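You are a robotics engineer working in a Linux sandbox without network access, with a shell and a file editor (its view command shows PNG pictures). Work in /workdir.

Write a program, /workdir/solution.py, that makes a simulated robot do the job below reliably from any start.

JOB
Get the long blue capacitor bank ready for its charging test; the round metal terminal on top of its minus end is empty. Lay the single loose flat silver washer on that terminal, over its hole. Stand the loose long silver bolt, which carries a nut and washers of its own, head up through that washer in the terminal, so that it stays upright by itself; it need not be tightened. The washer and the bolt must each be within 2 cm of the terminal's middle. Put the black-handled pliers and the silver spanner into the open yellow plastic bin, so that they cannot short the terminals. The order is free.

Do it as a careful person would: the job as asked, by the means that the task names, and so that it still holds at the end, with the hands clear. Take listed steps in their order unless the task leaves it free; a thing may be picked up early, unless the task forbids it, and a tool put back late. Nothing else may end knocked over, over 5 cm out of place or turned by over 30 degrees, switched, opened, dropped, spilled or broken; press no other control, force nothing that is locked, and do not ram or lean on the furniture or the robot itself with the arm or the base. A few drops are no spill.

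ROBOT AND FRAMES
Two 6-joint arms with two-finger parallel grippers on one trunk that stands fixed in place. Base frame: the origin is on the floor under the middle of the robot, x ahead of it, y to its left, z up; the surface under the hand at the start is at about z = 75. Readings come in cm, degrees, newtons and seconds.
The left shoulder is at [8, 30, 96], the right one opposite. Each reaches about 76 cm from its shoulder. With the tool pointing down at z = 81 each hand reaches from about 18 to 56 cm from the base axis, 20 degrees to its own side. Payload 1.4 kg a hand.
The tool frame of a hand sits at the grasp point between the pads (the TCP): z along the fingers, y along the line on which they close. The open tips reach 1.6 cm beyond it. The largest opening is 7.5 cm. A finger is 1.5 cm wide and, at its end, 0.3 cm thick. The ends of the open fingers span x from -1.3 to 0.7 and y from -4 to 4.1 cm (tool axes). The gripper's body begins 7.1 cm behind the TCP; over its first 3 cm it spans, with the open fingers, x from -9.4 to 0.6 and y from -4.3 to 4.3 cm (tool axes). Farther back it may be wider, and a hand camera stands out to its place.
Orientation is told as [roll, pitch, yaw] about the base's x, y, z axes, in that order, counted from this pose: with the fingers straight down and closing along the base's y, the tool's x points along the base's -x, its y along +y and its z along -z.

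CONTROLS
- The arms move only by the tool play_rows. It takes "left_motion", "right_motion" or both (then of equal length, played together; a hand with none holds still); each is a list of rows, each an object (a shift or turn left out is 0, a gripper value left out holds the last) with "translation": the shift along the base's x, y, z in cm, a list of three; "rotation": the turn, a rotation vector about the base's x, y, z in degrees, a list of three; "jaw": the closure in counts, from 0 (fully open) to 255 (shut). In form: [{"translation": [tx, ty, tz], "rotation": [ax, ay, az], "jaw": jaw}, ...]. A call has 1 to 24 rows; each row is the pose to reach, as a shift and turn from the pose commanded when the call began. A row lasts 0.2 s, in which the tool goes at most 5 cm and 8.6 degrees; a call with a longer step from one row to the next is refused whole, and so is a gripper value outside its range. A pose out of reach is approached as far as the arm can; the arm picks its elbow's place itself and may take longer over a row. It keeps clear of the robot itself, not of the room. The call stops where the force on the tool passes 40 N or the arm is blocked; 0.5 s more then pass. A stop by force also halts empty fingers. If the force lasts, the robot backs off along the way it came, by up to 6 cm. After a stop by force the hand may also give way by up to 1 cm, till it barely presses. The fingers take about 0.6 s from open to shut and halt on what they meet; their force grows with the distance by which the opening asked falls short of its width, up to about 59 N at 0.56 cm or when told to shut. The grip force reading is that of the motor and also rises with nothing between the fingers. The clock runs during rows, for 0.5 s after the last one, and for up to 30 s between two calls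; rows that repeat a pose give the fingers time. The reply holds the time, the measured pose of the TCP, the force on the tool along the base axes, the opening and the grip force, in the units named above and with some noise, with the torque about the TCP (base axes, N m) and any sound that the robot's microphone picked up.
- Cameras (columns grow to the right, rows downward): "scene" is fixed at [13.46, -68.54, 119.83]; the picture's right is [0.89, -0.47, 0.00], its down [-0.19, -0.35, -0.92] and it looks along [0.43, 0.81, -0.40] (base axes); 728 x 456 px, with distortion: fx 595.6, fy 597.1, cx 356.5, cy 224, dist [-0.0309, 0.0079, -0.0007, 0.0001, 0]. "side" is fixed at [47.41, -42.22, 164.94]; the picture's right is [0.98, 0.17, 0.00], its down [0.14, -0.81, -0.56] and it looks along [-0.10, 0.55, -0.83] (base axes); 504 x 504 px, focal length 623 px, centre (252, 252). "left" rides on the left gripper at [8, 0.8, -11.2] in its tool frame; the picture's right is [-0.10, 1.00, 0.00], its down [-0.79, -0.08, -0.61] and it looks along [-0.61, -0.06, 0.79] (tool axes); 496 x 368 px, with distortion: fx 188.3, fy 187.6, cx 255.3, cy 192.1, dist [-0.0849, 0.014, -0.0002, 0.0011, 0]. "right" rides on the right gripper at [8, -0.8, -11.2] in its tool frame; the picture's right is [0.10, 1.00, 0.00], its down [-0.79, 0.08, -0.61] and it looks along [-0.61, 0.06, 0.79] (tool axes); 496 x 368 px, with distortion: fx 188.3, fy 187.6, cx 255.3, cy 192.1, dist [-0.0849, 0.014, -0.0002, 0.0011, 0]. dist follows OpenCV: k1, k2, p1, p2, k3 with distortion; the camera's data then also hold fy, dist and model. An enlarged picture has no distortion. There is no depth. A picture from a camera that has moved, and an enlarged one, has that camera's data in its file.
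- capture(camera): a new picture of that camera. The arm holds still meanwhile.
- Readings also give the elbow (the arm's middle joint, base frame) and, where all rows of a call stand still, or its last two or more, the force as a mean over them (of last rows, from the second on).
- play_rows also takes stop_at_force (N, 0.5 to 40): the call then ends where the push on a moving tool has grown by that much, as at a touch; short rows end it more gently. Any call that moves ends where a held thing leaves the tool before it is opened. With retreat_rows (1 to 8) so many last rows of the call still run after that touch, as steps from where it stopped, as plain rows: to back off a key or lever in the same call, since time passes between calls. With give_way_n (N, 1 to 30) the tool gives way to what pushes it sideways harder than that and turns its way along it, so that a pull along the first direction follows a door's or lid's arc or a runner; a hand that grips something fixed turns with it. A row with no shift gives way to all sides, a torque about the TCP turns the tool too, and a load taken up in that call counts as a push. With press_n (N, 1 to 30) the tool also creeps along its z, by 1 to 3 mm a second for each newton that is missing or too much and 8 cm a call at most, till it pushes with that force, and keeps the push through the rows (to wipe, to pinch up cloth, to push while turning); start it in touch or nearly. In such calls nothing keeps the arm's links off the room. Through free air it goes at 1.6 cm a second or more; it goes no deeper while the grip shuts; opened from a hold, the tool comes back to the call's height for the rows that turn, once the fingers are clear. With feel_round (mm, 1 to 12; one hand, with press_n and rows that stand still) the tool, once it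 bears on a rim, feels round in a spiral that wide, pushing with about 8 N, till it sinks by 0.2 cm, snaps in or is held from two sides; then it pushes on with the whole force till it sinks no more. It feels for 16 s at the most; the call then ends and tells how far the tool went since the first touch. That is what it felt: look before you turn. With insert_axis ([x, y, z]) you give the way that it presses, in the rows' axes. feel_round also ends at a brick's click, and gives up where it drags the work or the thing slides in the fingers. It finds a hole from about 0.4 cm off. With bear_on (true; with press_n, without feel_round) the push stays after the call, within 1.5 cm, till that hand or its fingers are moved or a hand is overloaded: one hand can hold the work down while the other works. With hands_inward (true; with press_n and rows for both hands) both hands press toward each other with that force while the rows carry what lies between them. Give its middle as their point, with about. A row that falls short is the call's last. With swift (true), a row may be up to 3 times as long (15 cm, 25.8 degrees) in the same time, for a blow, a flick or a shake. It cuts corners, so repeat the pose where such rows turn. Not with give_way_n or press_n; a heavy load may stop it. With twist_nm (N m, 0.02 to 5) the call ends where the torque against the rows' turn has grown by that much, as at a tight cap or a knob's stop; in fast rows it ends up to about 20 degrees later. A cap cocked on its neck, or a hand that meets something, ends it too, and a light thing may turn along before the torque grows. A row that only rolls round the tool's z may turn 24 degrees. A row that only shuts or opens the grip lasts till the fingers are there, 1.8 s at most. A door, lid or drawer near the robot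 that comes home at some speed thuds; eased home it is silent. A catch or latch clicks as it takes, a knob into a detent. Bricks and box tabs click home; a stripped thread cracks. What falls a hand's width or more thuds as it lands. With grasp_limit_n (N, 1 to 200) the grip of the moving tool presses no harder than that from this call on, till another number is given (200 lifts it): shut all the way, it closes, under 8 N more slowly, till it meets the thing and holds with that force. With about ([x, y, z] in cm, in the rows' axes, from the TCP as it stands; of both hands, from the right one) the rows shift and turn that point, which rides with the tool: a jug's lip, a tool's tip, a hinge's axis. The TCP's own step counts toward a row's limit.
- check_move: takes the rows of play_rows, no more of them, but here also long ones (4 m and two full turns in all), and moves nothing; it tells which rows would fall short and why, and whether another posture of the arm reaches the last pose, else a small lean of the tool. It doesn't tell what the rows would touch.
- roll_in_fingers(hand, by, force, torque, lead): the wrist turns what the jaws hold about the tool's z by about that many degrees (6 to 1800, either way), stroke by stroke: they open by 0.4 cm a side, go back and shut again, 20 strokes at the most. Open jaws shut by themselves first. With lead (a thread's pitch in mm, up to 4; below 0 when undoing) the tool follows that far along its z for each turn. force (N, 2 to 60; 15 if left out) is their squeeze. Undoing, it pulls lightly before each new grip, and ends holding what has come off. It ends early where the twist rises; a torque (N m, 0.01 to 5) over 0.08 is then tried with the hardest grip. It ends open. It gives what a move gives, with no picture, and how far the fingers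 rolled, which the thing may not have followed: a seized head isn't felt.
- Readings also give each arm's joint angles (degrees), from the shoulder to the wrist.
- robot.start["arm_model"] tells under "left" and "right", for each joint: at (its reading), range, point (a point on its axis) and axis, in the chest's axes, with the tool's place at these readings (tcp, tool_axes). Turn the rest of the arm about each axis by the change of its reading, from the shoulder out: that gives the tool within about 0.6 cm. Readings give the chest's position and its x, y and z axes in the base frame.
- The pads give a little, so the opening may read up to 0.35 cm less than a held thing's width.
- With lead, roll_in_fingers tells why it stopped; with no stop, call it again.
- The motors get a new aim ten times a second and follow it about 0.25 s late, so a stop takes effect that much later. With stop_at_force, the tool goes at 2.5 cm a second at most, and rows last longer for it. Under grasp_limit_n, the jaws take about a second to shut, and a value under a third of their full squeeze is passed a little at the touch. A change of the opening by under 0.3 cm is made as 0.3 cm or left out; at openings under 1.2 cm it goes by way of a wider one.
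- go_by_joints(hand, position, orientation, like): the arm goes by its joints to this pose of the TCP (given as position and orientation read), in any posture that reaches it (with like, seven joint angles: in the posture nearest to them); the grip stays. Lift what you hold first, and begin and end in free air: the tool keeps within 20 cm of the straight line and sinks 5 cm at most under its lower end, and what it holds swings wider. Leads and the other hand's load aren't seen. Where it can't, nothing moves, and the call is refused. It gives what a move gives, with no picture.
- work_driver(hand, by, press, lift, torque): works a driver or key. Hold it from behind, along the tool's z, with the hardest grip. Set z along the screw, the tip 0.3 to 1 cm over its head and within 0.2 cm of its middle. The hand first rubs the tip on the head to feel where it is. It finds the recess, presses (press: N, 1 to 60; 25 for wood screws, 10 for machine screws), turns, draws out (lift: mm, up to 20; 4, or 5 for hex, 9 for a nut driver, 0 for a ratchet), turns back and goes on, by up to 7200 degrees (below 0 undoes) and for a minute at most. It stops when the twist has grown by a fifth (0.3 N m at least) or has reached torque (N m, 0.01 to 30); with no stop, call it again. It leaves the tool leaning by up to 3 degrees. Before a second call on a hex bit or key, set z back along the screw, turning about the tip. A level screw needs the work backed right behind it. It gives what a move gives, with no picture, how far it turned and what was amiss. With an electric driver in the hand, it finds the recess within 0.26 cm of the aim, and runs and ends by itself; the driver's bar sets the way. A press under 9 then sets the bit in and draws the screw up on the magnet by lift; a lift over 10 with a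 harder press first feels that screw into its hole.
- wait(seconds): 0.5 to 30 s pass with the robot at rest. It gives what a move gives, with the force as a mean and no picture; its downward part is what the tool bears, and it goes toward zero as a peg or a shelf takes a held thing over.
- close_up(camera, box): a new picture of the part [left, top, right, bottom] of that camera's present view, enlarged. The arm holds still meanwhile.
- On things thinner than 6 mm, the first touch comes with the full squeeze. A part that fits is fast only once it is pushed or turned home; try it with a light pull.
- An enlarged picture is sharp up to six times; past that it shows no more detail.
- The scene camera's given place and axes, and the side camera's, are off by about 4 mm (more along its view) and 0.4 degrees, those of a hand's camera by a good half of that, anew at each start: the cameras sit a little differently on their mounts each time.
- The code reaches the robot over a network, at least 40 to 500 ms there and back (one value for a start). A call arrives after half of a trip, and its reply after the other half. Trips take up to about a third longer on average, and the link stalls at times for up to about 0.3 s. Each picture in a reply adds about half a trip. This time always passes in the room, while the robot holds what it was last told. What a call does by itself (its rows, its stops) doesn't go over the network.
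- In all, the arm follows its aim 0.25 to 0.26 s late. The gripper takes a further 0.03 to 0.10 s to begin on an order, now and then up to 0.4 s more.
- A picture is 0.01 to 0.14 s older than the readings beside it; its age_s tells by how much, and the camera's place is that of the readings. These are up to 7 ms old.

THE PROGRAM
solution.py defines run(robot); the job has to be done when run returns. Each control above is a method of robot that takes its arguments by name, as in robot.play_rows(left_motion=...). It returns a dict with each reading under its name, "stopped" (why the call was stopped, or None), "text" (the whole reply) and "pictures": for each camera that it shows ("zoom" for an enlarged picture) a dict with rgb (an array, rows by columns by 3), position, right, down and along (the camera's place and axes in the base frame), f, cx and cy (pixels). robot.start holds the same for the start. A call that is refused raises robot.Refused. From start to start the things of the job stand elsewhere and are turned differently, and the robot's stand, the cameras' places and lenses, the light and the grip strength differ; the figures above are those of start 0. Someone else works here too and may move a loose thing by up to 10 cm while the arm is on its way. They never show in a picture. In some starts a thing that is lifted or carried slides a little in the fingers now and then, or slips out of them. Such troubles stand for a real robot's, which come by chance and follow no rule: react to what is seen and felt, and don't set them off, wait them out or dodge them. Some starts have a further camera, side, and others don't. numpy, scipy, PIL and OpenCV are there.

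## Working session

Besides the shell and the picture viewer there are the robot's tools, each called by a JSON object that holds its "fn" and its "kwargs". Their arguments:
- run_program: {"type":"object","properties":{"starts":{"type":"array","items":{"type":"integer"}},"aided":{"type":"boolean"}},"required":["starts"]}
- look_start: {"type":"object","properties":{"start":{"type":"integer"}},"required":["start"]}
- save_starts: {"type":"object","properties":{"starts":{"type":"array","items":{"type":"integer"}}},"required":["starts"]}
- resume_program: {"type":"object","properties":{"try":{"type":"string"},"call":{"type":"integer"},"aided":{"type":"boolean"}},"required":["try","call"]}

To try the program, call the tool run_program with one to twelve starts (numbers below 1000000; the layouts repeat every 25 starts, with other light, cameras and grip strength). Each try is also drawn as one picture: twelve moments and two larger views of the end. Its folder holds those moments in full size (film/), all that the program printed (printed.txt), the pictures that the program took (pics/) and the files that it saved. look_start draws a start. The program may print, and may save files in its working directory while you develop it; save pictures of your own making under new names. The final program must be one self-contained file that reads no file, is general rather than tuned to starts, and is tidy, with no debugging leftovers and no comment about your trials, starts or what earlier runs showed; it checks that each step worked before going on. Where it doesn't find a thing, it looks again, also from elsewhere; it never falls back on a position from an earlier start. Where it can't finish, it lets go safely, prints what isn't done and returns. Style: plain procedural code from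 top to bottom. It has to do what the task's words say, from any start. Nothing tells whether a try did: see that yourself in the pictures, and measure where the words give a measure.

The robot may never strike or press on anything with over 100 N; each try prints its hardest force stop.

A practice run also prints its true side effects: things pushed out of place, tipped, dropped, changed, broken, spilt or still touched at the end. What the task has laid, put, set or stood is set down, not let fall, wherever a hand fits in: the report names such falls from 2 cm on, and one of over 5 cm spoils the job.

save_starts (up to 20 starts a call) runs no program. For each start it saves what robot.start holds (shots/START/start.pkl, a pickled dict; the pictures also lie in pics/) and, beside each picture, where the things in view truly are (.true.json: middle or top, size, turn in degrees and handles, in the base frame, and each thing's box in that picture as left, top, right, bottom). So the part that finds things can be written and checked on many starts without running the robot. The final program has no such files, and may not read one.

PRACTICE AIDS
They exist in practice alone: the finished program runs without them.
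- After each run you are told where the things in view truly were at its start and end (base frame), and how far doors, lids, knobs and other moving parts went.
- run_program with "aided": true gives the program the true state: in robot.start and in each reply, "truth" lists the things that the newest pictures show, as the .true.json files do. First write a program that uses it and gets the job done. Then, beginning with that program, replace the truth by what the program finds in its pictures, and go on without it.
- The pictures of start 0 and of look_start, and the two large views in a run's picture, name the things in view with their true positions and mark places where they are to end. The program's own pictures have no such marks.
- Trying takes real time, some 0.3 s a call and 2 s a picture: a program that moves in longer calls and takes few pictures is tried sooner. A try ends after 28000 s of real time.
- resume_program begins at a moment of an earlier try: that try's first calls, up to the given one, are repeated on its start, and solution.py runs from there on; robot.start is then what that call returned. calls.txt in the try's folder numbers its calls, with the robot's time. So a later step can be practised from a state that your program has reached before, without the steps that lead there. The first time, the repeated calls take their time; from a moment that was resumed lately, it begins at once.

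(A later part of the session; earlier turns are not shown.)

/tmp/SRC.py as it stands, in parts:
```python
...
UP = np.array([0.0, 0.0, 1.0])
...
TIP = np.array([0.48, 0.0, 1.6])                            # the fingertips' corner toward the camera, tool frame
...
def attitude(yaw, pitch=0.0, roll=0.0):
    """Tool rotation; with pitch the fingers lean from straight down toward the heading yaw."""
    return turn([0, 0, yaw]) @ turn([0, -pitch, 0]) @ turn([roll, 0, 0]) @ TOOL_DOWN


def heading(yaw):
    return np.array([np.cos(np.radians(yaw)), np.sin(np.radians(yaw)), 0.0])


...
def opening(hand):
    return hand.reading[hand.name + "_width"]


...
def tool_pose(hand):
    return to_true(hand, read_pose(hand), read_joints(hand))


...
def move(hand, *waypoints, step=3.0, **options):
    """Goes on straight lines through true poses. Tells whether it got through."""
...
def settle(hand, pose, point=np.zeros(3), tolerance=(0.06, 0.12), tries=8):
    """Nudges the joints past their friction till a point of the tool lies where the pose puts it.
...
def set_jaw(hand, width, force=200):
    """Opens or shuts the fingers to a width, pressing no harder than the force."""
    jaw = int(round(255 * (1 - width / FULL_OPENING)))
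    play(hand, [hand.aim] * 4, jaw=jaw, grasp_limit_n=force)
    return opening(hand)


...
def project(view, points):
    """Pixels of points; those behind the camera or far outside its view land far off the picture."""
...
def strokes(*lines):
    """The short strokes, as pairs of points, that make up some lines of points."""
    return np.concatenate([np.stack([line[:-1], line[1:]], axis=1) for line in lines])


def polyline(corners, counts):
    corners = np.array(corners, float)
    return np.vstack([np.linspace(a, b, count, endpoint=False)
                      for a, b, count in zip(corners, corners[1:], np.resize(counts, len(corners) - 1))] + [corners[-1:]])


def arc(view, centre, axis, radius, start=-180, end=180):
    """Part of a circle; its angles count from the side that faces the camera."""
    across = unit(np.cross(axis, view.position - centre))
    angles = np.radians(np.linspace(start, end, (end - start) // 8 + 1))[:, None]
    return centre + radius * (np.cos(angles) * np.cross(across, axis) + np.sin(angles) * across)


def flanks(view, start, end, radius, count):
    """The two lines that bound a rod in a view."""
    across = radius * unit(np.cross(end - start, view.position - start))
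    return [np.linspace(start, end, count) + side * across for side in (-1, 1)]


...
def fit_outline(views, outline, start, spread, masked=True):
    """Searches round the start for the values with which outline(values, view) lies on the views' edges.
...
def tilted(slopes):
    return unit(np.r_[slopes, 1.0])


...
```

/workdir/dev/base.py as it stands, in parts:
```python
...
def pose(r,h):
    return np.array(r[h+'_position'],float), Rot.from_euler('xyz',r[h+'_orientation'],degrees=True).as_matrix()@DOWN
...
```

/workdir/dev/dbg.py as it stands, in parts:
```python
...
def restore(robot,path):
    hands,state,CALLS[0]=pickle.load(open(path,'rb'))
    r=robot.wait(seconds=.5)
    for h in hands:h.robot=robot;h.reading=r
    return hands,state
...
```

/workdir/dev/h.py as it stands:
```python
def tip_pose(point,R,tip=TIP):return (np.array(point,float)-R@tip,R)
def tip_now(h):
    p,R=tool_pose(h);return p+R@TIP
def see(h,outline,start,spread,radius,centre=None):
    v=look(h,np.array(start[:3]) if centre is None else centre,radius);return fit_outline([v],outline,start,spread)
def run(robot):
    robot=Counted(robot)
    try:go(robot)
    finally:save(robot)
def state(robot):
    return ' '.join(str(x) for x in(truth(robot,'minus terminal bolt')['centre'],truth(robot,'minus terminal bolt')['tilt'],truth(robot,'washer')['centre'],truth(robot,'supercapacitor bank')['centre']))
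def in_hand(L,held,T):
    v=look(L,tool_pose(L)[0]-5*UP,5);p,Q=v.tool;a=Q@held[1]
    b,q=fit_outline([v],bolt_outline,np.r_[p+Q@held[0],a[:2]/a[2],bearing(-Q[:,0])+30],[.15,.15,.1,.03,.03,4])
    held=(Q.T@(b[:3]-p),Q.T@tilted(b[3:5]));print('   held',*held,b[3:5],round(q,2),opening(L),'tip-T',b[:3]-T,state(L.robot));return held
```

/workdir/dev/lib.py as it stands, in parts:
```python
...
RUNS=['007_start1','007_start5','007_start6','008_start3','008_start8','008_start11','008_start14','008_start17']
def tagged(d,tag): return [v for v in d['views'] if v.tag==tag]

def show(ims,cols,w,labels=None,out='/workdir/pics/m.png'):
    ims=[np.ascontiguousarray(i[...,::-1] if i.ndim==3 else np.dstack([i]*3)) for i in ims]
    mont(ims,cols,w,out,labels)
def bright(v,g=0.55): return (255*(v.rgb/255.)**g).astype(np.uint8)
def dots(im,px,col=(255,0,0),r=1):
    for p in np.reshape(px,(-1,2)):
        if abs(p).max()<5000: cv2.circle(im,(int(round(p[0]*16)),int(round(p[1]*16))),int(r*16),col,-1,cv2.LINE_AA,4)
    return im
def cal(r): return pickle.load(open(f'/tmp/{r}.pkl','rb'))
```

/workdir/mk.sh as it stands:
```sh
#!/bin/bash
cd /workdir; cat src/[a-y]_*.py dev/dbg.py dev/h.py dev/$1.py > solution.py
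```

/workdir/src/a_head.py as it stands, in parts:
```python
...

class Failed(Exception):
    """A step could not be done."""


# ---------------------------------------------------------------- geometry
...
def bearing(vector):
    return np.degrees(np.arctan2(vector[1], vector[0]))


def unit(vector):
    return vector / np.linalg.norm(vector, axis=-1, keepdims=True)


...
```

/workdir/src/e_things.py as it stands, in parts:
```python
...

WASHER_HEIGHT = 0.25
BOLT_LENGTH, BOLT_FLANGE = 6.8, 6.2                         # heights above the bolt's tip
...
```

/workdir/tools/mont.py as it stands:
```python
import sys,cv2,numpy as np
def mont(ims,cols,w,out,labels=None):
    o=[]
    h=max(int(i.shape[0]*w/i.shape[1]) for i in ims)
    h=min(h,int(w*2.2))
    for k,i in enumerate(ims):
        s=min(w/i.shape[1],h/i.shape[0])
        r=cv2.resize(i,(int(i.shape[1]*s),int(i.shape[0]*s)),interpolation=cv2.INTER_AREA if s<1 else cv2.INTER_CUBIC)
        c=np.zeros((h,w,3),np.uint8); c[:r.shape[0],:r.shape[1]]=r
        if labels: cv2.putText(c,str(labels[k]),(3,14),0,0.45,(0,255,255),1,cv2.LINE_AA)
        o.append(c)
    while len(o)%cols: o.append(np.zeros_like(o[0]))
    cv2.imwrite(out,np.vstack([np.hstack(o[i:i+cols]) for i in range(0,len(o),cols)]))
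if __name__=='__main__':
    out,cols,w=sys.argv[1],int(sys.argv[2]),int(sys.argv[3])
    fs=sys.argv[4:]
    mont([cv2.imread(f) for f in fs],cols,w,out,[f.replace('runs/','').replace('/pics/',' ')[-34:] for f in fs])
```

View /workdir/pics/m.png

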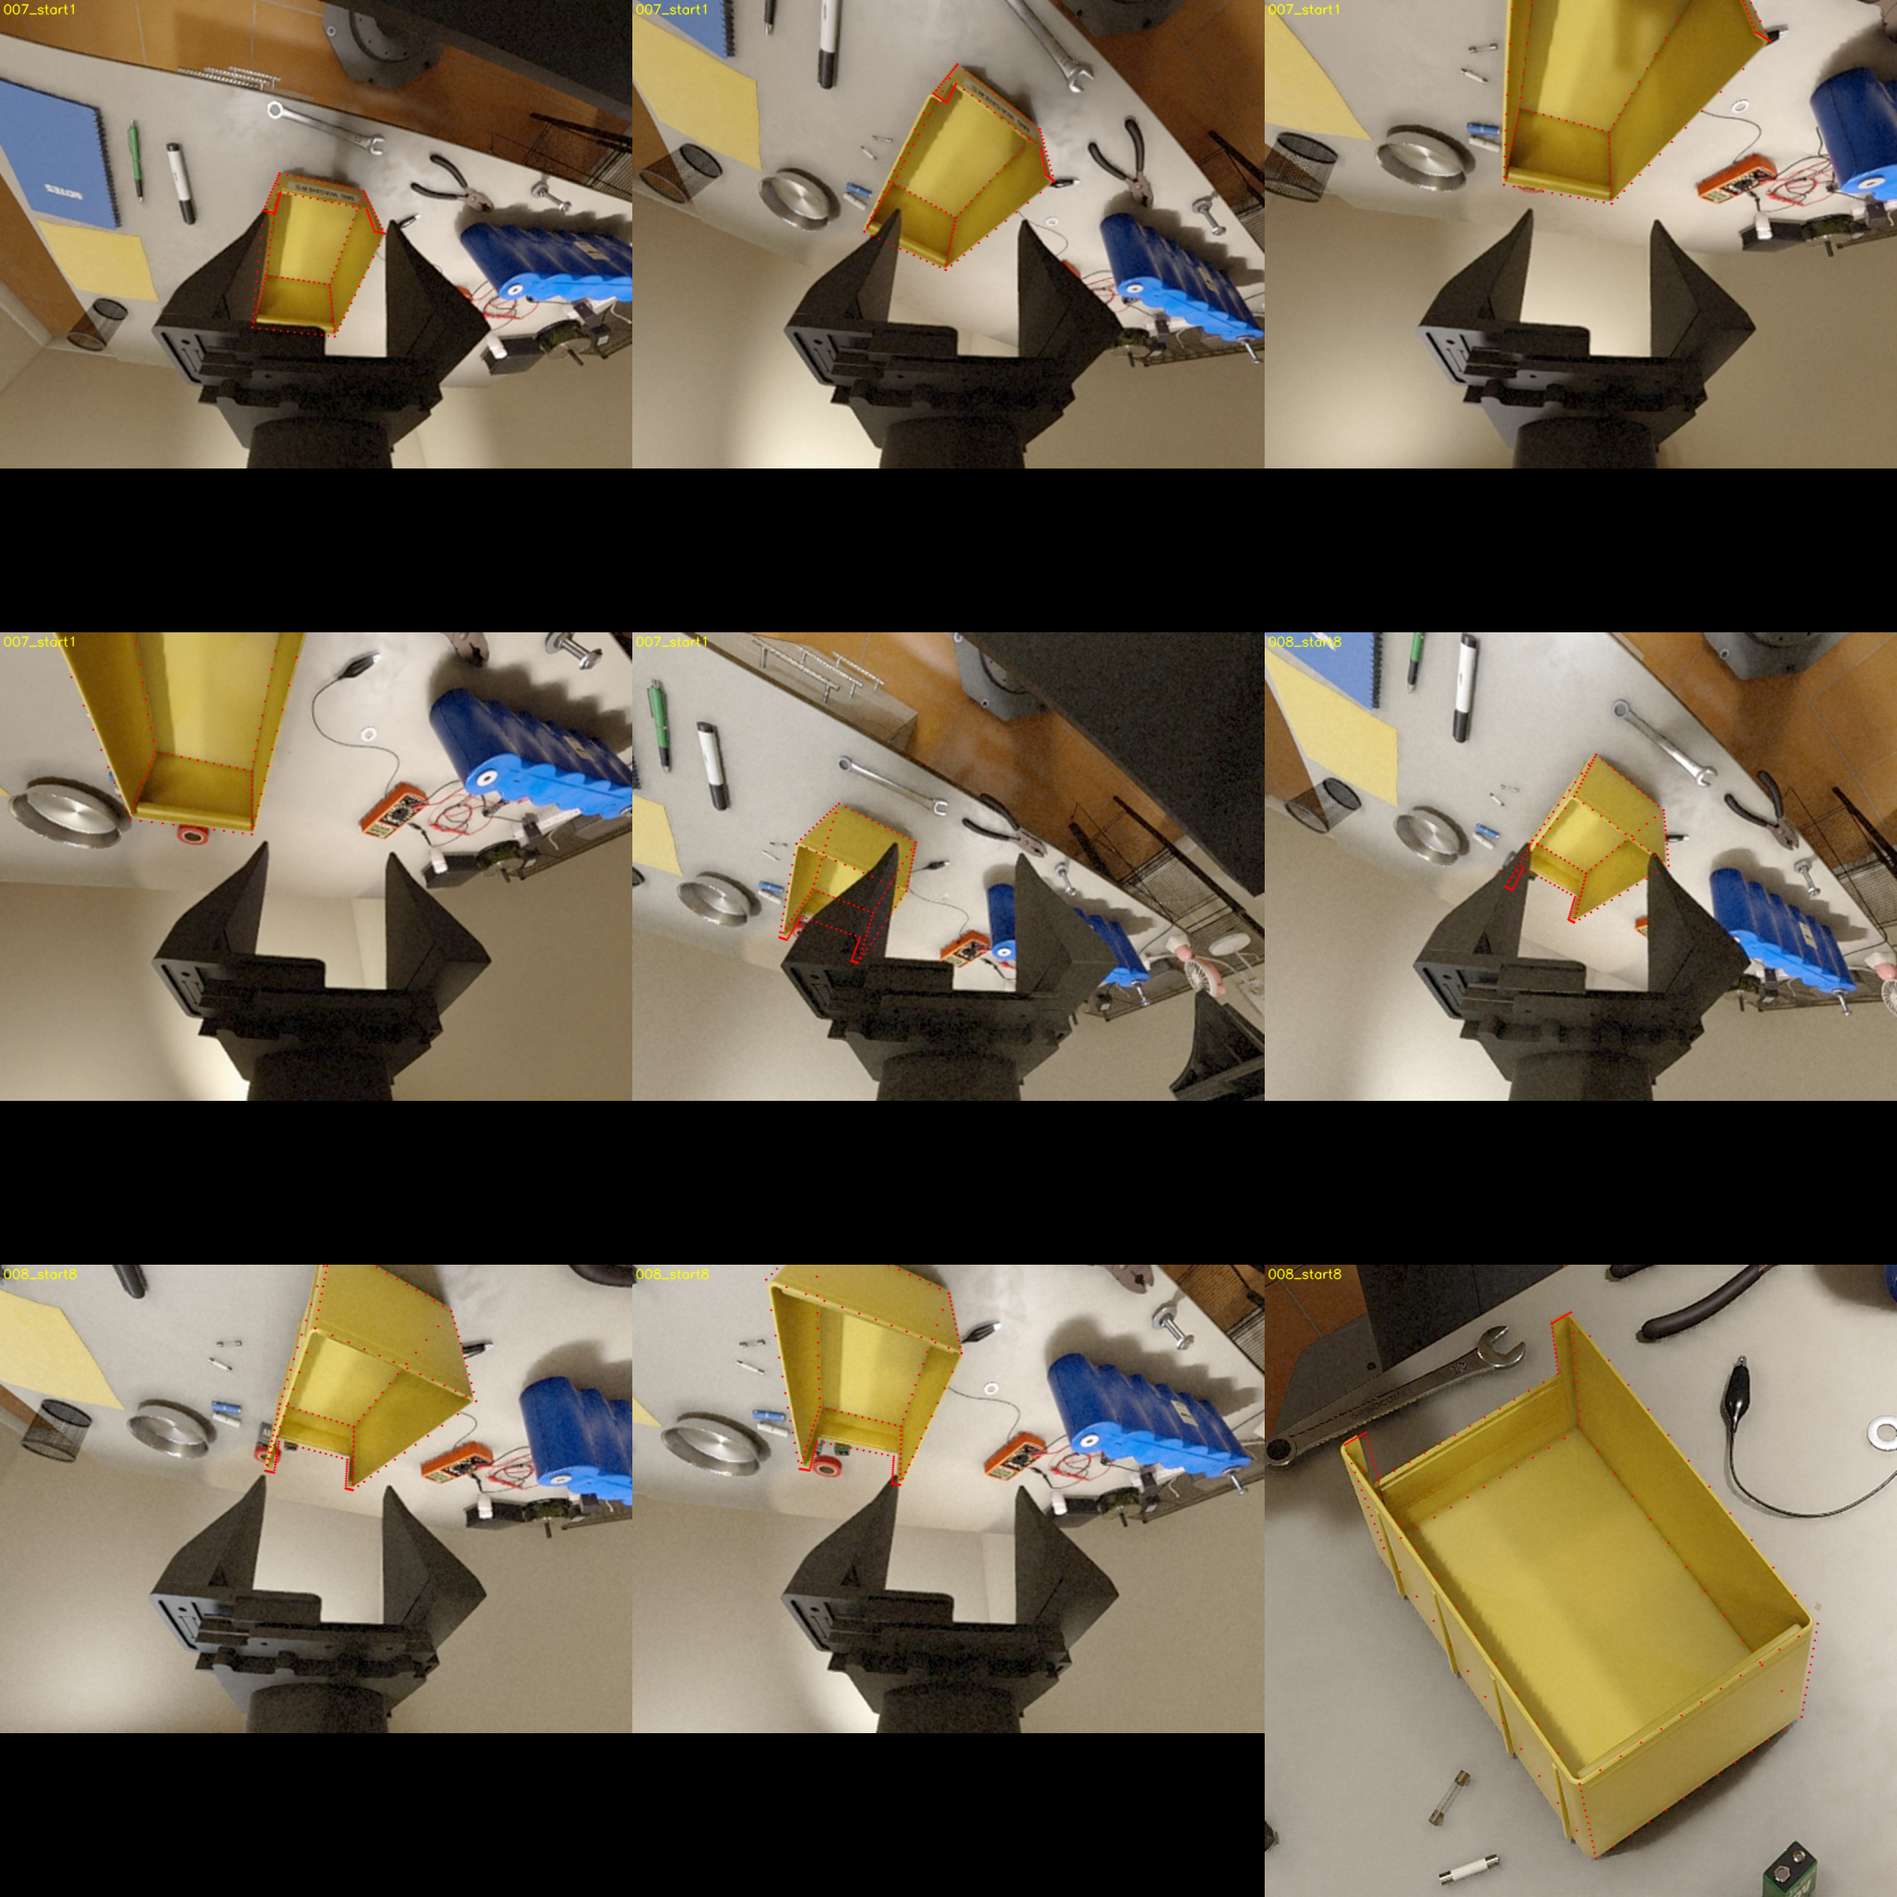

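```bash
cd /workdir && cat > dev/e8.py <<'E'
def go(robot):
    (L,),S=restore(robot,'/workdir/runs/012_start1/at_bolt.pkl');T,w,b,pitch=S['T'],S['w'],S['b'],S['pitch'];B=b[:3].copy();TAG[0]='bolt'
    for attempt in range(5):
        print('width',set_jaw(L,1.9,5),set_jaw(L,0,5),set_jaw(L,0,200),L.reading['left_gripper_force'])
        b,q=see(L,bolt_outline,b,[.15,.15,.15,.03,.03,4],3.5,b[:3]+4*UP);print('bolt',b[:3]-B,b[3:],round(q,2),'tip-head',tip_now(L)-b[:3]-6.2*tilted(b[3:5]))
        p,Q=tool_pose(L);held=(Q.T@(b[:3]-p),Q.T@tilted(b[3:5]))
        ok=move(L,(p+3*UP,Q),step=1);print(attempt,ok,tool_pose(L)[0]-p,opening(L))
        held=in_hand(L,held,B)
        if opening(L)>.5:
            goal=tip_pose(B,Q,held[0]);move(L,goal,step=1);settle(L,goal,held[0]);held=in_hand(L,held,B)
        set_jaw(L,3.3)
        b,q=see(L,bolt_outline,b,[.4,.4,.15,.01,.01,10],3.5,b[:3]+4*UP);print(q,state(robot))
        if q<.35:return
        yaw=(b[5]+30+80)%60-80;Rb=attitude(yaw,pitch)
        for d in(7.4,6.35):
            goal=tip_pose(b[:3]+d*tilted(b[3:5])-.4*heading(yaw),Rb);move(L,goal,step=1);left=settle(L,goal,TIP,tries=2 if d>8 else 6)
            b,q=see(L,bolt_outline,b,[.15,.15,.15,.01,.01,4],3.5,b[:3]+4*UP)
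E
./mk.sh e8
```

```text
(no output)
```

{"fn": "resume_program", "kwargs": {"try": "012_start1", "call": 119, "aided": true}}

```text
start 1: the program ran to its end; ended at 314 s after 148 calls; force stops 0; side effects: none; picture: runs/021_start1/film.png
truly, at the start (base frame, cm): washer middle [48.0, 5.0, 75.1], turned -90.0 degrees; supercapacitor bank middle [38.5, 29.9, 82.1], turned -82.0 degrees; minus terminal bolt middle [29.0, 20.0, 78.4], turned -90.0 degrees; pliers middle [33.8, 5.1, 75.6], turned 81.0 degrees; parts bin middle [48.0, -17.0, 81.2], turned -90.0 degrees; spanner middle [28.6, -18.1, 75.4], turned 84.0 degrees; marker pen middle [42.0, -39.0, 75.9], turned 7.0 degrees; minus terminal nut middle [29.0, 20.0, 76.5], turned to 90.0 degrees (shut 0.0, open 12470.0); minus terminal washer middle [29.0, 20.0, 75.8], slid to -0.02 (shut 0.0, open 4.3); plus terminal washer middle [36.3, 45.6, 89.4], slid to -0.0 (shut 0.0, open 2.7); plus spring washer middle [36.3, 45.6, 89.6], slid to 0.03 (shut 0.0, open 2.8); plus terminal nut middle [36.3, 45.6, 90.0], turned to 90.0 degrees (shut 0.0, open 7862.0); plus terminal bolt middle [36.3, 45.6, 91.1], turned -82.0 degrees; glass fuse middle [52.0, -28.5, 75.3], turned -65.0 degrees; pen middle [40.0, -46.0, 75.5], turned -6.0 degrees; ceramic fuse middle [56.0, -29.7, 75.3], turned -105.0 degrees
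truly, at the end (base frame, cm): washer middle [40.5, 13.4, 89.4], turned -90.0 degrees; supercapacitor bank middle [38.5, 29.9, 82.1], turned -82.0 degrees; minus terminal bolt middle [28.9, 19.9, 78.4], turned -91.0 degrees; pliers middle [33.8, 5.1, 75.6], turned 81.0 degrees; parts bin middle [48.0, -17.0, 81.2], turned -90.0 degrees; spanner middle [28.6, -18.1, 75.4], turned 84.0 degrees; minus terminal nut middle [28.9, 19.9, 76.5], turned to 90.0 degrees (shut 0.0, open 12470.0); minus spring washer middle [28.9, 19.9, 76.1], slid to 0.03 (shut 0.0, open 4.4); minus terminal washer middle [28.9, 19.9, 75.8], slid to -0.02 (shut 0.0, open 4.3); marker pen middle [42.0, -39.0, 75.9], turned 7.0 degrees; pliers handle middle [31.7, 5.3, 75.6], turned to 5.0 degrees (shut 0.0, open 34.0); glass fuse middle [52.0, -28.5, 75.3], turned -65.0 degrees; pen middle [40.0, -46.0, 75.5], turned -6.0 degrees; ceramic fuse middle [56.0, -29.7, 75.3], turned -105.0 degrees; adapter minus wire middle [48.0, 31.6, 75.2]; black meter lead middle [51.6, 27.2, 76.2]
truly, parts that move: minus terminal nut turns from 0 (shut) to 12470 (open) degrees: 90 at the start, 90 to 90 on the way, 90 at the end; minus terminal washer slides from 0 (shut) to 43 (open) mm: -0.2 at the start, -0.2 to -0.2 on the way, -0.2 at the end; plus terminal washer slides from 0 (shut) to 27 (open) mm: -0 at the start, -0 to -0 on the way, -0 at the end; plus spring washer slides from 0 (shut) to 28 (open) mm: 0.3 at the start, 0.3 to 0.3 on the way, 0.3 at the end; plus terminal nut turns from 0 (shut) to 7862 (open) degrees: 90 at the start, 90 to 90 on the way, 90 at the end; minus spring washer slides from 0 (shut) to 44 (open) mm: 0.3 at the start, 0.3 to 0.3 on the way, 0.3 at the end; pliers handle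 turns from 0 (shut) to 34 (open) degrees: 5 at the start, 5 to 5 on the way, 5 at the end
0.46  0.15]
0 True [-0.24  0.11  2.62] 1.16
   held [ 1.23 -0.09  7.85] [-0.18  0.02 -0.98] [0.02 0.01] 0.53 1.16 tip-T [-0.34  0.19  2.69] [28.7, 20.1, 81.0] 1 [40.5, 13.4, 89.4] [38.5, 29.9, 82.1]
   held [ 1.21 -0.08  7.94] [-0.19  0.01 -0.98] [0.01 0.01] 0.59 1.16 tip-T [-0.01 -0.05 -0.04] [29.0, 20.0, 78.4] 0 [40.5, 13.4, 89.4] [38.5, 29.9, 82.1]
0.5691761929659248 [29.0, 20.0, 78.4] 0 [40.5, 13.4, 89.4] [38.5, 29.9, 82.1]
width 1.97 1.26 1.16 59.1
bolt [ 0.   -0.02 -0.03] [ 0.    0.   20.53] 0.59 tip-head [-0.13  0.47  0.17]
1 True [-0.35  0.2   2.58] 1.16
   held [ 1.25 -0.03  7.88] [-0.19  0.01 -0.98] [ 0.02 -0.  ] 0.55 1.16 tip-T [-0.47  0.25  2.63] [28.5, 20.1, 81.0] 1 [40.5, 13.4, 89.4] [38.5, 29.9, 82.1]
   held [ 1.24 -0.02  7.94] [-0.19  0.   -0.98] [0. 0.] 0.58 1.16 tip-T [ 0.05 -0.11 -0.03] [29.0, 19.9, 78.4] 1 [40.5, 13.4, 89.4] [38.5, 29.9, 82.1]
0.5854541016571607 [29.1, 19.9, 78.4] 0 [40.5, 13.4, 89.4] [38.5, 29.9, 82.1]
width 1.97 1.26 1.16 58.8
bolt [ 0.04 -0.08  0.02] [-0.    0.   20.41] 0.57 tip-head [-0.1   0.46  0.12]
   call 192 play_rows stopped: stopped in row 5 (left hand): the held thing left the tool; the commanded pose is now the measured one
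2 False [-0.26  0.19  2.52] 0.0
   held [ 1.28 -0.06  7.98] [-0.13  0.11 -0.98] [0.1  0.09] 0.09 0.0 tip-T [-0.39  0.12  2.46] [28.5, 20.1, 78.4] 0 [40.5, 13.4, 89.4] [38.5, 29.9, 82.1]
0.5461914913626662 [28.5, 20.1, 78.4] 0 [40.5, 13.4, 89.4] [38.5, 29.9, 82.1]
width 2.01 1.26 1.16 58.5
bolt [-0.56  0.15  0.  ] [ 0.01  0.   21.08] 0.59 tip-head [-0.1   0.41  0.15]
3 True [-0.28  0.16  2.57] 1.16
   held [ 1.33 -0.03  7.86] [-0.19  0.01 -0.98] [ 0.02 -0.  ] 0.54 1.16 tip-T [-0.97  0.38  2.64] [28.0, 20.3, 81.0] 1 [40.5, 13.4, 89.4] [38.5, 29.9, 82.1]
   held [ 1.31 -0.03  7.92] [-0.19  0.01 -0.98] [0. 0.] 0.58 1.16 tip-T [-0.01 -0.11 -0.02] [29.0, 19.8, 78.4] 1 [40.5, 13.4, 89.4] [38.5, 29.9, 82.1]
0.5797180435073801 [29.0, 19.9, 78.4] 0 [40.5, 13.4, 89.4] [38.5, 29.9, 82.1]
width 1.97 1.26 1.16 58.9
bolt [ 0.02 -0.09 -0.01] [-0.   -0.   22.68] 0.59 tip-head [-0.12  0.45  0.17]
4 True [-0.28  0.18  2.58] 1.16
   held [1.27 0.02 7.89] [-0.18  0.   -0.98] [ 0.01 -0.  ] 0.53 1.16 tip-T [-0.36  0.15  2.6 ] [28.6, 20.0, 80.9] 1 [40.5, 13.4, 89.4] [38.5, 29.9, 82.1]
   held [1.25 0.04 7.99] [-0.19 -0.   -0.98] [-0. -0.] 0.58 1.16 tip-T [-0.06 -0.07 -0.04] [28.9, 19.9, 78.4] 1 [40.5, 13.4, 89.4] [38.5, 29.9, 82.1]
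0.5795435076218701 [28.9, 19.9, 78.4] 0 [40.5, 13.4, 89.4] [38.5, 29.9, 82.1]
```

```bash
cd /workdir && cat $(ls -d runs/* | tail -1)/printed.txt | cut -c1-220
```

```text
width 1.97 1.26 1.16 58.8
bolt [-0.    0.03 -0.02] [ 0.01  0.   25.07] 0.59 tip-head [-0.12  0.46  0.15]
0 True [-0.24  0.11  2.62] 1.16
   held [ 1.23 -0.09  7.85] [-0.18  0.02 -0.98] [0.02 0.01] 0.53 1.16 tip-T [-0.34  0.19  2.69] [28.7, 20.1, 81.0] 1 [40.5, 13.4, 89.4] [38.5, 29.9, 82.1]
   held [ 1.21 -0.08  7.94] [-0.19  0.01 -0.98] [0.01 0.01] 0.59 1.16 tip-T [-0.01 -0.05 -0.04] [29.0, 20.0, 78.4] 0 [40.5, 13.4, 89.4] [38.5, 29.9, 82.1]
0.5691761929659248 [29.0, 20.0, 78.4] 0 [40.5, 13.4, 89.4] [38.5, 29.9, 82.1]
width 1.97 1.26 1.16 59.1
bolt [ 0.   -0.02 -0.03] [ 0.    0.   20.53] 0.59 tip-head [-0.13  0.47  0.17]
1 True [-0.35  0.2   2.58] 1.16
   held [ 1.25 -0.03  7.88] [-0.19  0.01 -0.98] [ 0.02 -0.  ] 0.55 1.16 tip-T [-0.47  0.25  2.63] [28.5, 20.1, 81.0] 1 [40.5, 13.4, 89.4] [38.5, 29.9, 82.1]
   held [ 1.24 -0.02  7.94] [-0.19  0.   -0.98] [0. 0.] 0.58 1.16 tip-T [ 0.05 -0.11 -0.03] [29.0, 19.9, 78.4] 1 [40.5, 13.4, 89.4] [38.5, 29.9, 82.1]
0.5854541016571607 [29.1, 19.9, 78.4] 0 [40.5, 13.4, 89.4] [38.5, 29.9, 82.1]
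width 1.97 1.26 1.16 58.8
bolt [ 0.04 -0.08  0.02] [-0.    0.   20.41] 0.57 tip-head [-0.1   0.46  0.12]
   call 192 play_rows stopped: stopped in row 5 (left hand): the held thing left the tool; the commanded pose is now the measured one
2 False [-0.26  0.19  2.52] 0.0
   held [ 1.28 -0.06  7.98] [-0.13  0.11 -0.98] [0.1  0.09] 0.09 0.0 tip-T [-0.39  0.12  2.46] [28.5, 20.1, 78.4] 0 [40.5, 13.4, 89.4] [38.5, 29.9, 82.1]
0.5461914913626662 [28.5, 20.1, 78.4] 0 [40.5, 13.4, 89.4] [38.5, 29.9, 82.1]
width 2.01 1.26 1.16 58.5
bolt [-0.56  0.15  0.  ] [ 0.01  0.   21.08] 0.59 tip-head [-0.1   0.41  0.15]
3 True [-0.28  0.16  2.57] 1.16
   held [ 1.33 -0.03  7.86] [-0.19  0.01 -0.98] [ 0.02 -0.  ] 0.54 1.16 tip-T [-0.97  0.38  2.64] [28.0, 20.3, 81.0] 1 [40.5, 13.4, 89.4] [38.5, 29.9, 82.1]
   held [ 1.31 -0.03  7.92] [-0.19  0.01 -0.98] [0. 0.] 0.58 1.16 tip-T [-0.01 -0.11 -0.02] [29.0, 19.8, 78.4] 1 [40.5, 13.4, 89.4] [38.5, 29.9, 82.1]
0.5797180435073801 [29.0, 19.9, 78.4] 0 [40.5, 13.4, 89.4] [38.5, 29.9, 82.1]
width 1.97 1.26 1.16 58.9
bolt [ 0.02 -0.09 -0.01] [-0.   -0.   22.68] 0.59 tip-head [-0.12  0.45  0.17]
4 True [-0.28  0.18  2.58] 1.16
   held [1.27 0.02 7.89] [-0.18  0.   -0.98] [ 0.01 -0.  ] 0.53 1.16 tip-T [-0.36  0.15  2.6 ] [28.6, 20.0, 80.9] 1 [40.5, 13.4, 89.4] [38.5, 29.9, 82.1]
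   held [1.25 0.04 7.99] [-0.19 -0.   -0.98] [-0. -0.] 0.58 1.16 tip-T [-0.06 -0.07 -0.04] [28.9, 19.9, 78.4] 1 [40.5, 13.4, 89.4] [38.5, 29.9, 82.1]
0.5795435076218701 [28.9, 19.9, 78.4] 0 [40.5, 13.4, 89.4] [38.5, 29.9, 82.1]
```

```bash
cd /workdir && python3 - <<'E'
s=open('src/e_things.py').read()
head=s[:s.index('WASHER_HEIGHT = ')]
new='''# A thing's place is given by six values: its origin, the two slopes of its upright axis, and its heading.

def values_pose(values):
    axis = unit(np.r_[values[3:5], 1.0])
    ahead = unit(np.cross(heading(values[5] + 90), axis))
    return values[:3], np.c_[ahead, np.cross(axis, ahead), axis]


def pose_values(pose):
    position, rotation = pose
    return np.r_[position, rotation[:2, 2] / rotation[2, 2], bearing(rotation[:, 0])]


def placed(pose, points):
    return pose[0] + np.asarray(points, float) @ pose[1].T


def mirrored(*lines):
    return [line * [1, side, 1] for line in lines for side in (-1, 1)]


def washer_outline(values, view):
    """The origin is the middle of its top face."""
    top, axis = values[:3], values_pose(values)[1][:, 2]
    rounded, low = top - 0.025 * axis, top - WASHER_HEIGHT * axis
    return strokes(arc(view, top, axis, 1.19, 88, 272), arc(view, rounded, axis, 1.187, -72, 72),
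                   arc(view, low, axis, 1.203, -88, 88), arc(view, top, axis, 0.621, -88, 88),
                   arc(view, rounded, axis, 0.634, 112, 248), arc(view, low, axis, 0.624, 132, 228))


def terminal_outline(values, view):
    """The origin is the mouth of its hole."""
    top, axis = values[:3], values_pose(values)[1][:, 2]
    return strokes(arc(view, top, axis, 1.033, -96, 96), arc(view, top, axis, 1.04, 96, 264),
                   arc(view, top - 0.062 * axis, axis, 1.101, -96, 96),
                   arc(view, top, axis, 0.41, -88, 88), arc(view, top, axis, 0.4, 92, 268))


def bolt_outline(values, view):
    """The origin is its tip; it heads toward a flat of its head."""
    tip, rotation = pose = values_pose(values)
    axis = rotation[:, 2]
    hexagon = placed(pose, [0.7 * heading(30 + 60 * k) + 6.71 * UP for k in range(7)])
    return np.concatenate([
        strokes(arc(view, tip + 0.92 * axis, axis, 1.35, -136, 136), arc(view, tip + 0.66 * axis, axis, 1.35, -48, 48),
                *flanks(view, tip + 2.4 * axis, tip + 4.8 * axis, 0.38, 12),
                arc(view, tip + 6.16 * axis, axis, 0.875, -96, 96), polyline(hexagon, 4)),
        strokes(arc(view, tip + 6.8 * axis, axis, 0.525))[::2]])


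def ring(x, z, radius, start=-180, end=180):
    return np.array([[x, 0, z] + radius * heading(angle) for angle in range(start, end + 1, 15)])


PLIERS_LINES = strokes(*mirrored(
    polyline([(4.9, 0.46, 0.3), (4.2, 0.8, 0.3), (3.2, 1.12, 0.3), (1.75, 1.27, 0.4), (0.6, 1.18, 0.4)], 4),
    polyline([(-0.7, 1.12, 0.3), (-1.8, 1.13, 0.3), (-2.85, 1.52, 0.2), (-3.7, 1.86, 0), (-5.7, 2.57, 0),
              (-7.7, 3.08, 0), (-9.2, 3.2, 0), (-10.7, 3.14, 0)], 4),
    polyline([(-1.25, 0.32, 0.3), (-3.05, 0.78, 0.2), (-3.7, 0.82, 0), (-5.7, 1.46, 0), (-7.7, 1.9, 0),
              (-9.2, 1.95, 0), (-10.7, 1.9, 0)], 4)), ring(0, 0.5, 1.2, 90, 270), ring(0, 0.5, 0.5))
SPANNER_LINES = strokes(*mirrored(
    polyline([(-6.2, 0.65, 0), (-4.5, 0.58, 0), (0, 0.64, 0), (3, 0.72, 0), (4.7, 0.8, 0), (6.2, 0.95, 0)], 6)),
    ring(-7.55, 0.4, 1.04), ring(-7.55, 0.4, 0.69), ring(7.4, 0.1, 1.45, 60, 300))
BIN_LINES = strokes(*mirrored(
    polyline([(11.5, 0, 6.9), (11.5, 6, 6.9), (11.5, 6, 12.5), (11.5, 7.2, 12.5), (-11.5, 7.2, 12.5), (-11.5, 0, 12.5)],
             [8, 8, 2, 24, 8]),
    polyline([(11.2, 0, 0), (11.2, 6.9, 0), (-11.2, 6.9, 0), (-11.2, 0, 0)], [4, 12, 4])))


def pliers_outline(values, view):
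    """The origin is their pivot; they head toward their jaws."""
    return placed(values_pose(values), PLIERS_LINES)


def spanner_outline(values, view):
    """The origin is the middle of its shank; it heads toward its open end."""
    return placed(values_pose(values), SPANNER_LINES)


def bin_outline(values, view):
    """The origin is the middle of its foot; it heads toward its low front."""
    return placed(values_pose(values), BIN_LINES)
'''
open('src/e_things.py','w').write(head+new)
s=open('src/a_head.py').read()
s=s.replace("\n\n\nclass Failed","\nBENCH = 75.0\nWASHER_HEIGHT = 0.25\n\n\nclass Failed")
open('src/a_head.py','w').write(s)
E
cat > /tmp/a.py <<'E'
exec(open('/workdir/dev/lib.py').read())
ims=[];lab=[]
for r in RUNS:
    d=cal(r)
    t=d['T']['pliers'];x0=np.r_[t['centre']+3.65*heading(t['yaw'])+heading(t['yaw']+90),0,0,t['yaw']-1.7]
    for tag,o,x0 in(('pliers',pliers_outline,x0),('spanner',spanner_outline,np.r_[d['T']['spanner']['centre'],0,0,d['T']['spanner']['yaw']])):
        for v in tagged(d,tag):
            x,q=fit_outline([v],o,x0,[.4,.4,.3,.01,.01,2]);print(r,tag,x-x0,round(q,2))
            if r in RUNS[2:5]:ims.append(dots(bright(v),project(v,o(x,v).mean(1)),r=.9));lab.append('%.2f'%q)
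    t=d['T']['parts bin']
    for flip in(0,180):
        x0=np.r_[t['centre'][:2],75,0,0,t['yaw']-90+flip];x,q=fit_outline(tagged(d,'survey')[12:18],bin_outline,x0,[.4,.4,.3,.003,.003,2]);print(r,'bin',flip,x-x0,round(q,2))
show(ims,3,640,lab)
E
python3 /tmp/a.py
```

```text
007_start1 pliers [-0.34 -0.46  0.31  0.01 -0.02 -0.98] 0.4
007_start1 spanner [-0.22 -0.06  0.03  0.01  0.    1.05] 0.53
007_start1 spanner [-0.17  0.08 -0.06  0.    0.    1.14] 0.5
007_start1 bin 0 [-0.09  0.05 -0.18 -0.    0.   -0.22] 0.41
007_start1 bin 180 [-0.05  0.04 -0.22  0.   -0.    0.36] 0.28
007_start5 pliers [-0.15 -0.09 -0.27 -0.   -0.02 -1.02] 0.38
007_start5 spanner [-0.12  0.22 -0.13 -0.    0.   -0.63] 0.49
007_start5 spanner [-0.14  0.29 -0.05  0.01 -0.   -0.49] 0.51
007_start5 bin 0 [ 0.01  0.16 -0.22 -0.    0.   -0.27] 0.42
007_start5 bin 180 [ 0.11  0.17 -0.27  0.   -0.    0.14] 0.29
007_start6 pliers [-0.36 -0.22  0.14  0.01 -0.01 -1.07] 0.35
007_start6 spanner [-0.2   0.05 -0.07  0.01 -0.01 -0.63] 0.38
007_start6 spanner [-0.24  0.35 -0.14  0.01 -0.   -0.45] 0.49
007_start6 bin 0 [-0.19  0.12 -0.4   0.    0.    0.46] 0.41
007_start6 bin 180 [-0.15  0.11 -0.34  0.    0.    0.27] 0.29
008_start3 pliers [-0.08 -0.18  0.05  0.   -0.   -1.51] 0.41
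008_start3 spanner [ 0.02  0.11 -0.22  0.01  0.    0.12] 0.55
008_start3 spanner [-0.06  0.33 -0.12 -0.    0.01  0.1 ] 0.54
008_start3 bin 0 [ 0.16  0.15 -0.48  0.   -0.   -0.02] 0.39
008_start3 bin 180 [ 0.23  0.15 -0.51  0.   -0.    0.  ] 0.27
008_start8 pliers [-0.04 -0.35  0.48 -0.01  0.01 -0.17] 0.41
008_start8 spanner [-0.11  0.19 -0.03 -0.    0.01  0.04] 0.54
008_start8 spanner [-0.07  0.24  0.03 -0.    0.01 -0.09] 0.5
008_start8 bin 0 [-0.05  0.13 -0.4   0.    0.    0.51] 0.4
008_start8 bin 180 [ 0.01  0.13 -0.41  0.    0.    0.54] 0.26
008_start11 pliers [-0.13 -0.24  0.02  0.01 -0.03 -1.13] 0.41
008_start11 spanner [-0.24  0.21  0.16 -0.   -0.    0.56] 0.5
008_start11 spanner [-0.17  0.31 -0.24  0.    0.01  0.71] 0.46
008_start11 bin 0 [-0.04  0.01 -0.46  0.   -0.   -0.37] 0.4
008_start11 bin 180 [ 0.01  0.01 -0.5   0.   -0.   -0.23] 0.29
008_start14 pliers [-0.08 -0.44  0.45  0.01 -0.01 -1.22] 0.41
008_start14 spanner [ 0.03  0.2  -0.15 -0.01  0.01 -0.56] 0.49
008_start14 spanner [-0.09  0.17  0.11  0.   -0.   -0.27] 0.51
008_start14 bin 0 [ 0.19  0.15 -0.42  0.   -0.    0.67] 0.39
008_start14 bin 180 [ 0.31  0.14 -0.45  0.   -0.    0.76] 0.27
008_start17 pliers [-0.17 -0.42  0.07  0.01 -0.02 -0.97] 0.43
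008_start17 spanner [-0.01 -0.2   0.06 -0.    0.01 -0.51] 0.46
008_start17 spanner [-0.07  0.13  0.04  0.   -0.01  0.  ] 0.57
008_start17 bin 0 [ 0.09  0.02 -0.33  0.    0.   -0.37] 0.45
008_start17 bin 180 [ 0.12  0.02 -0.34 -0.    0.   -0.31] 0.3
```

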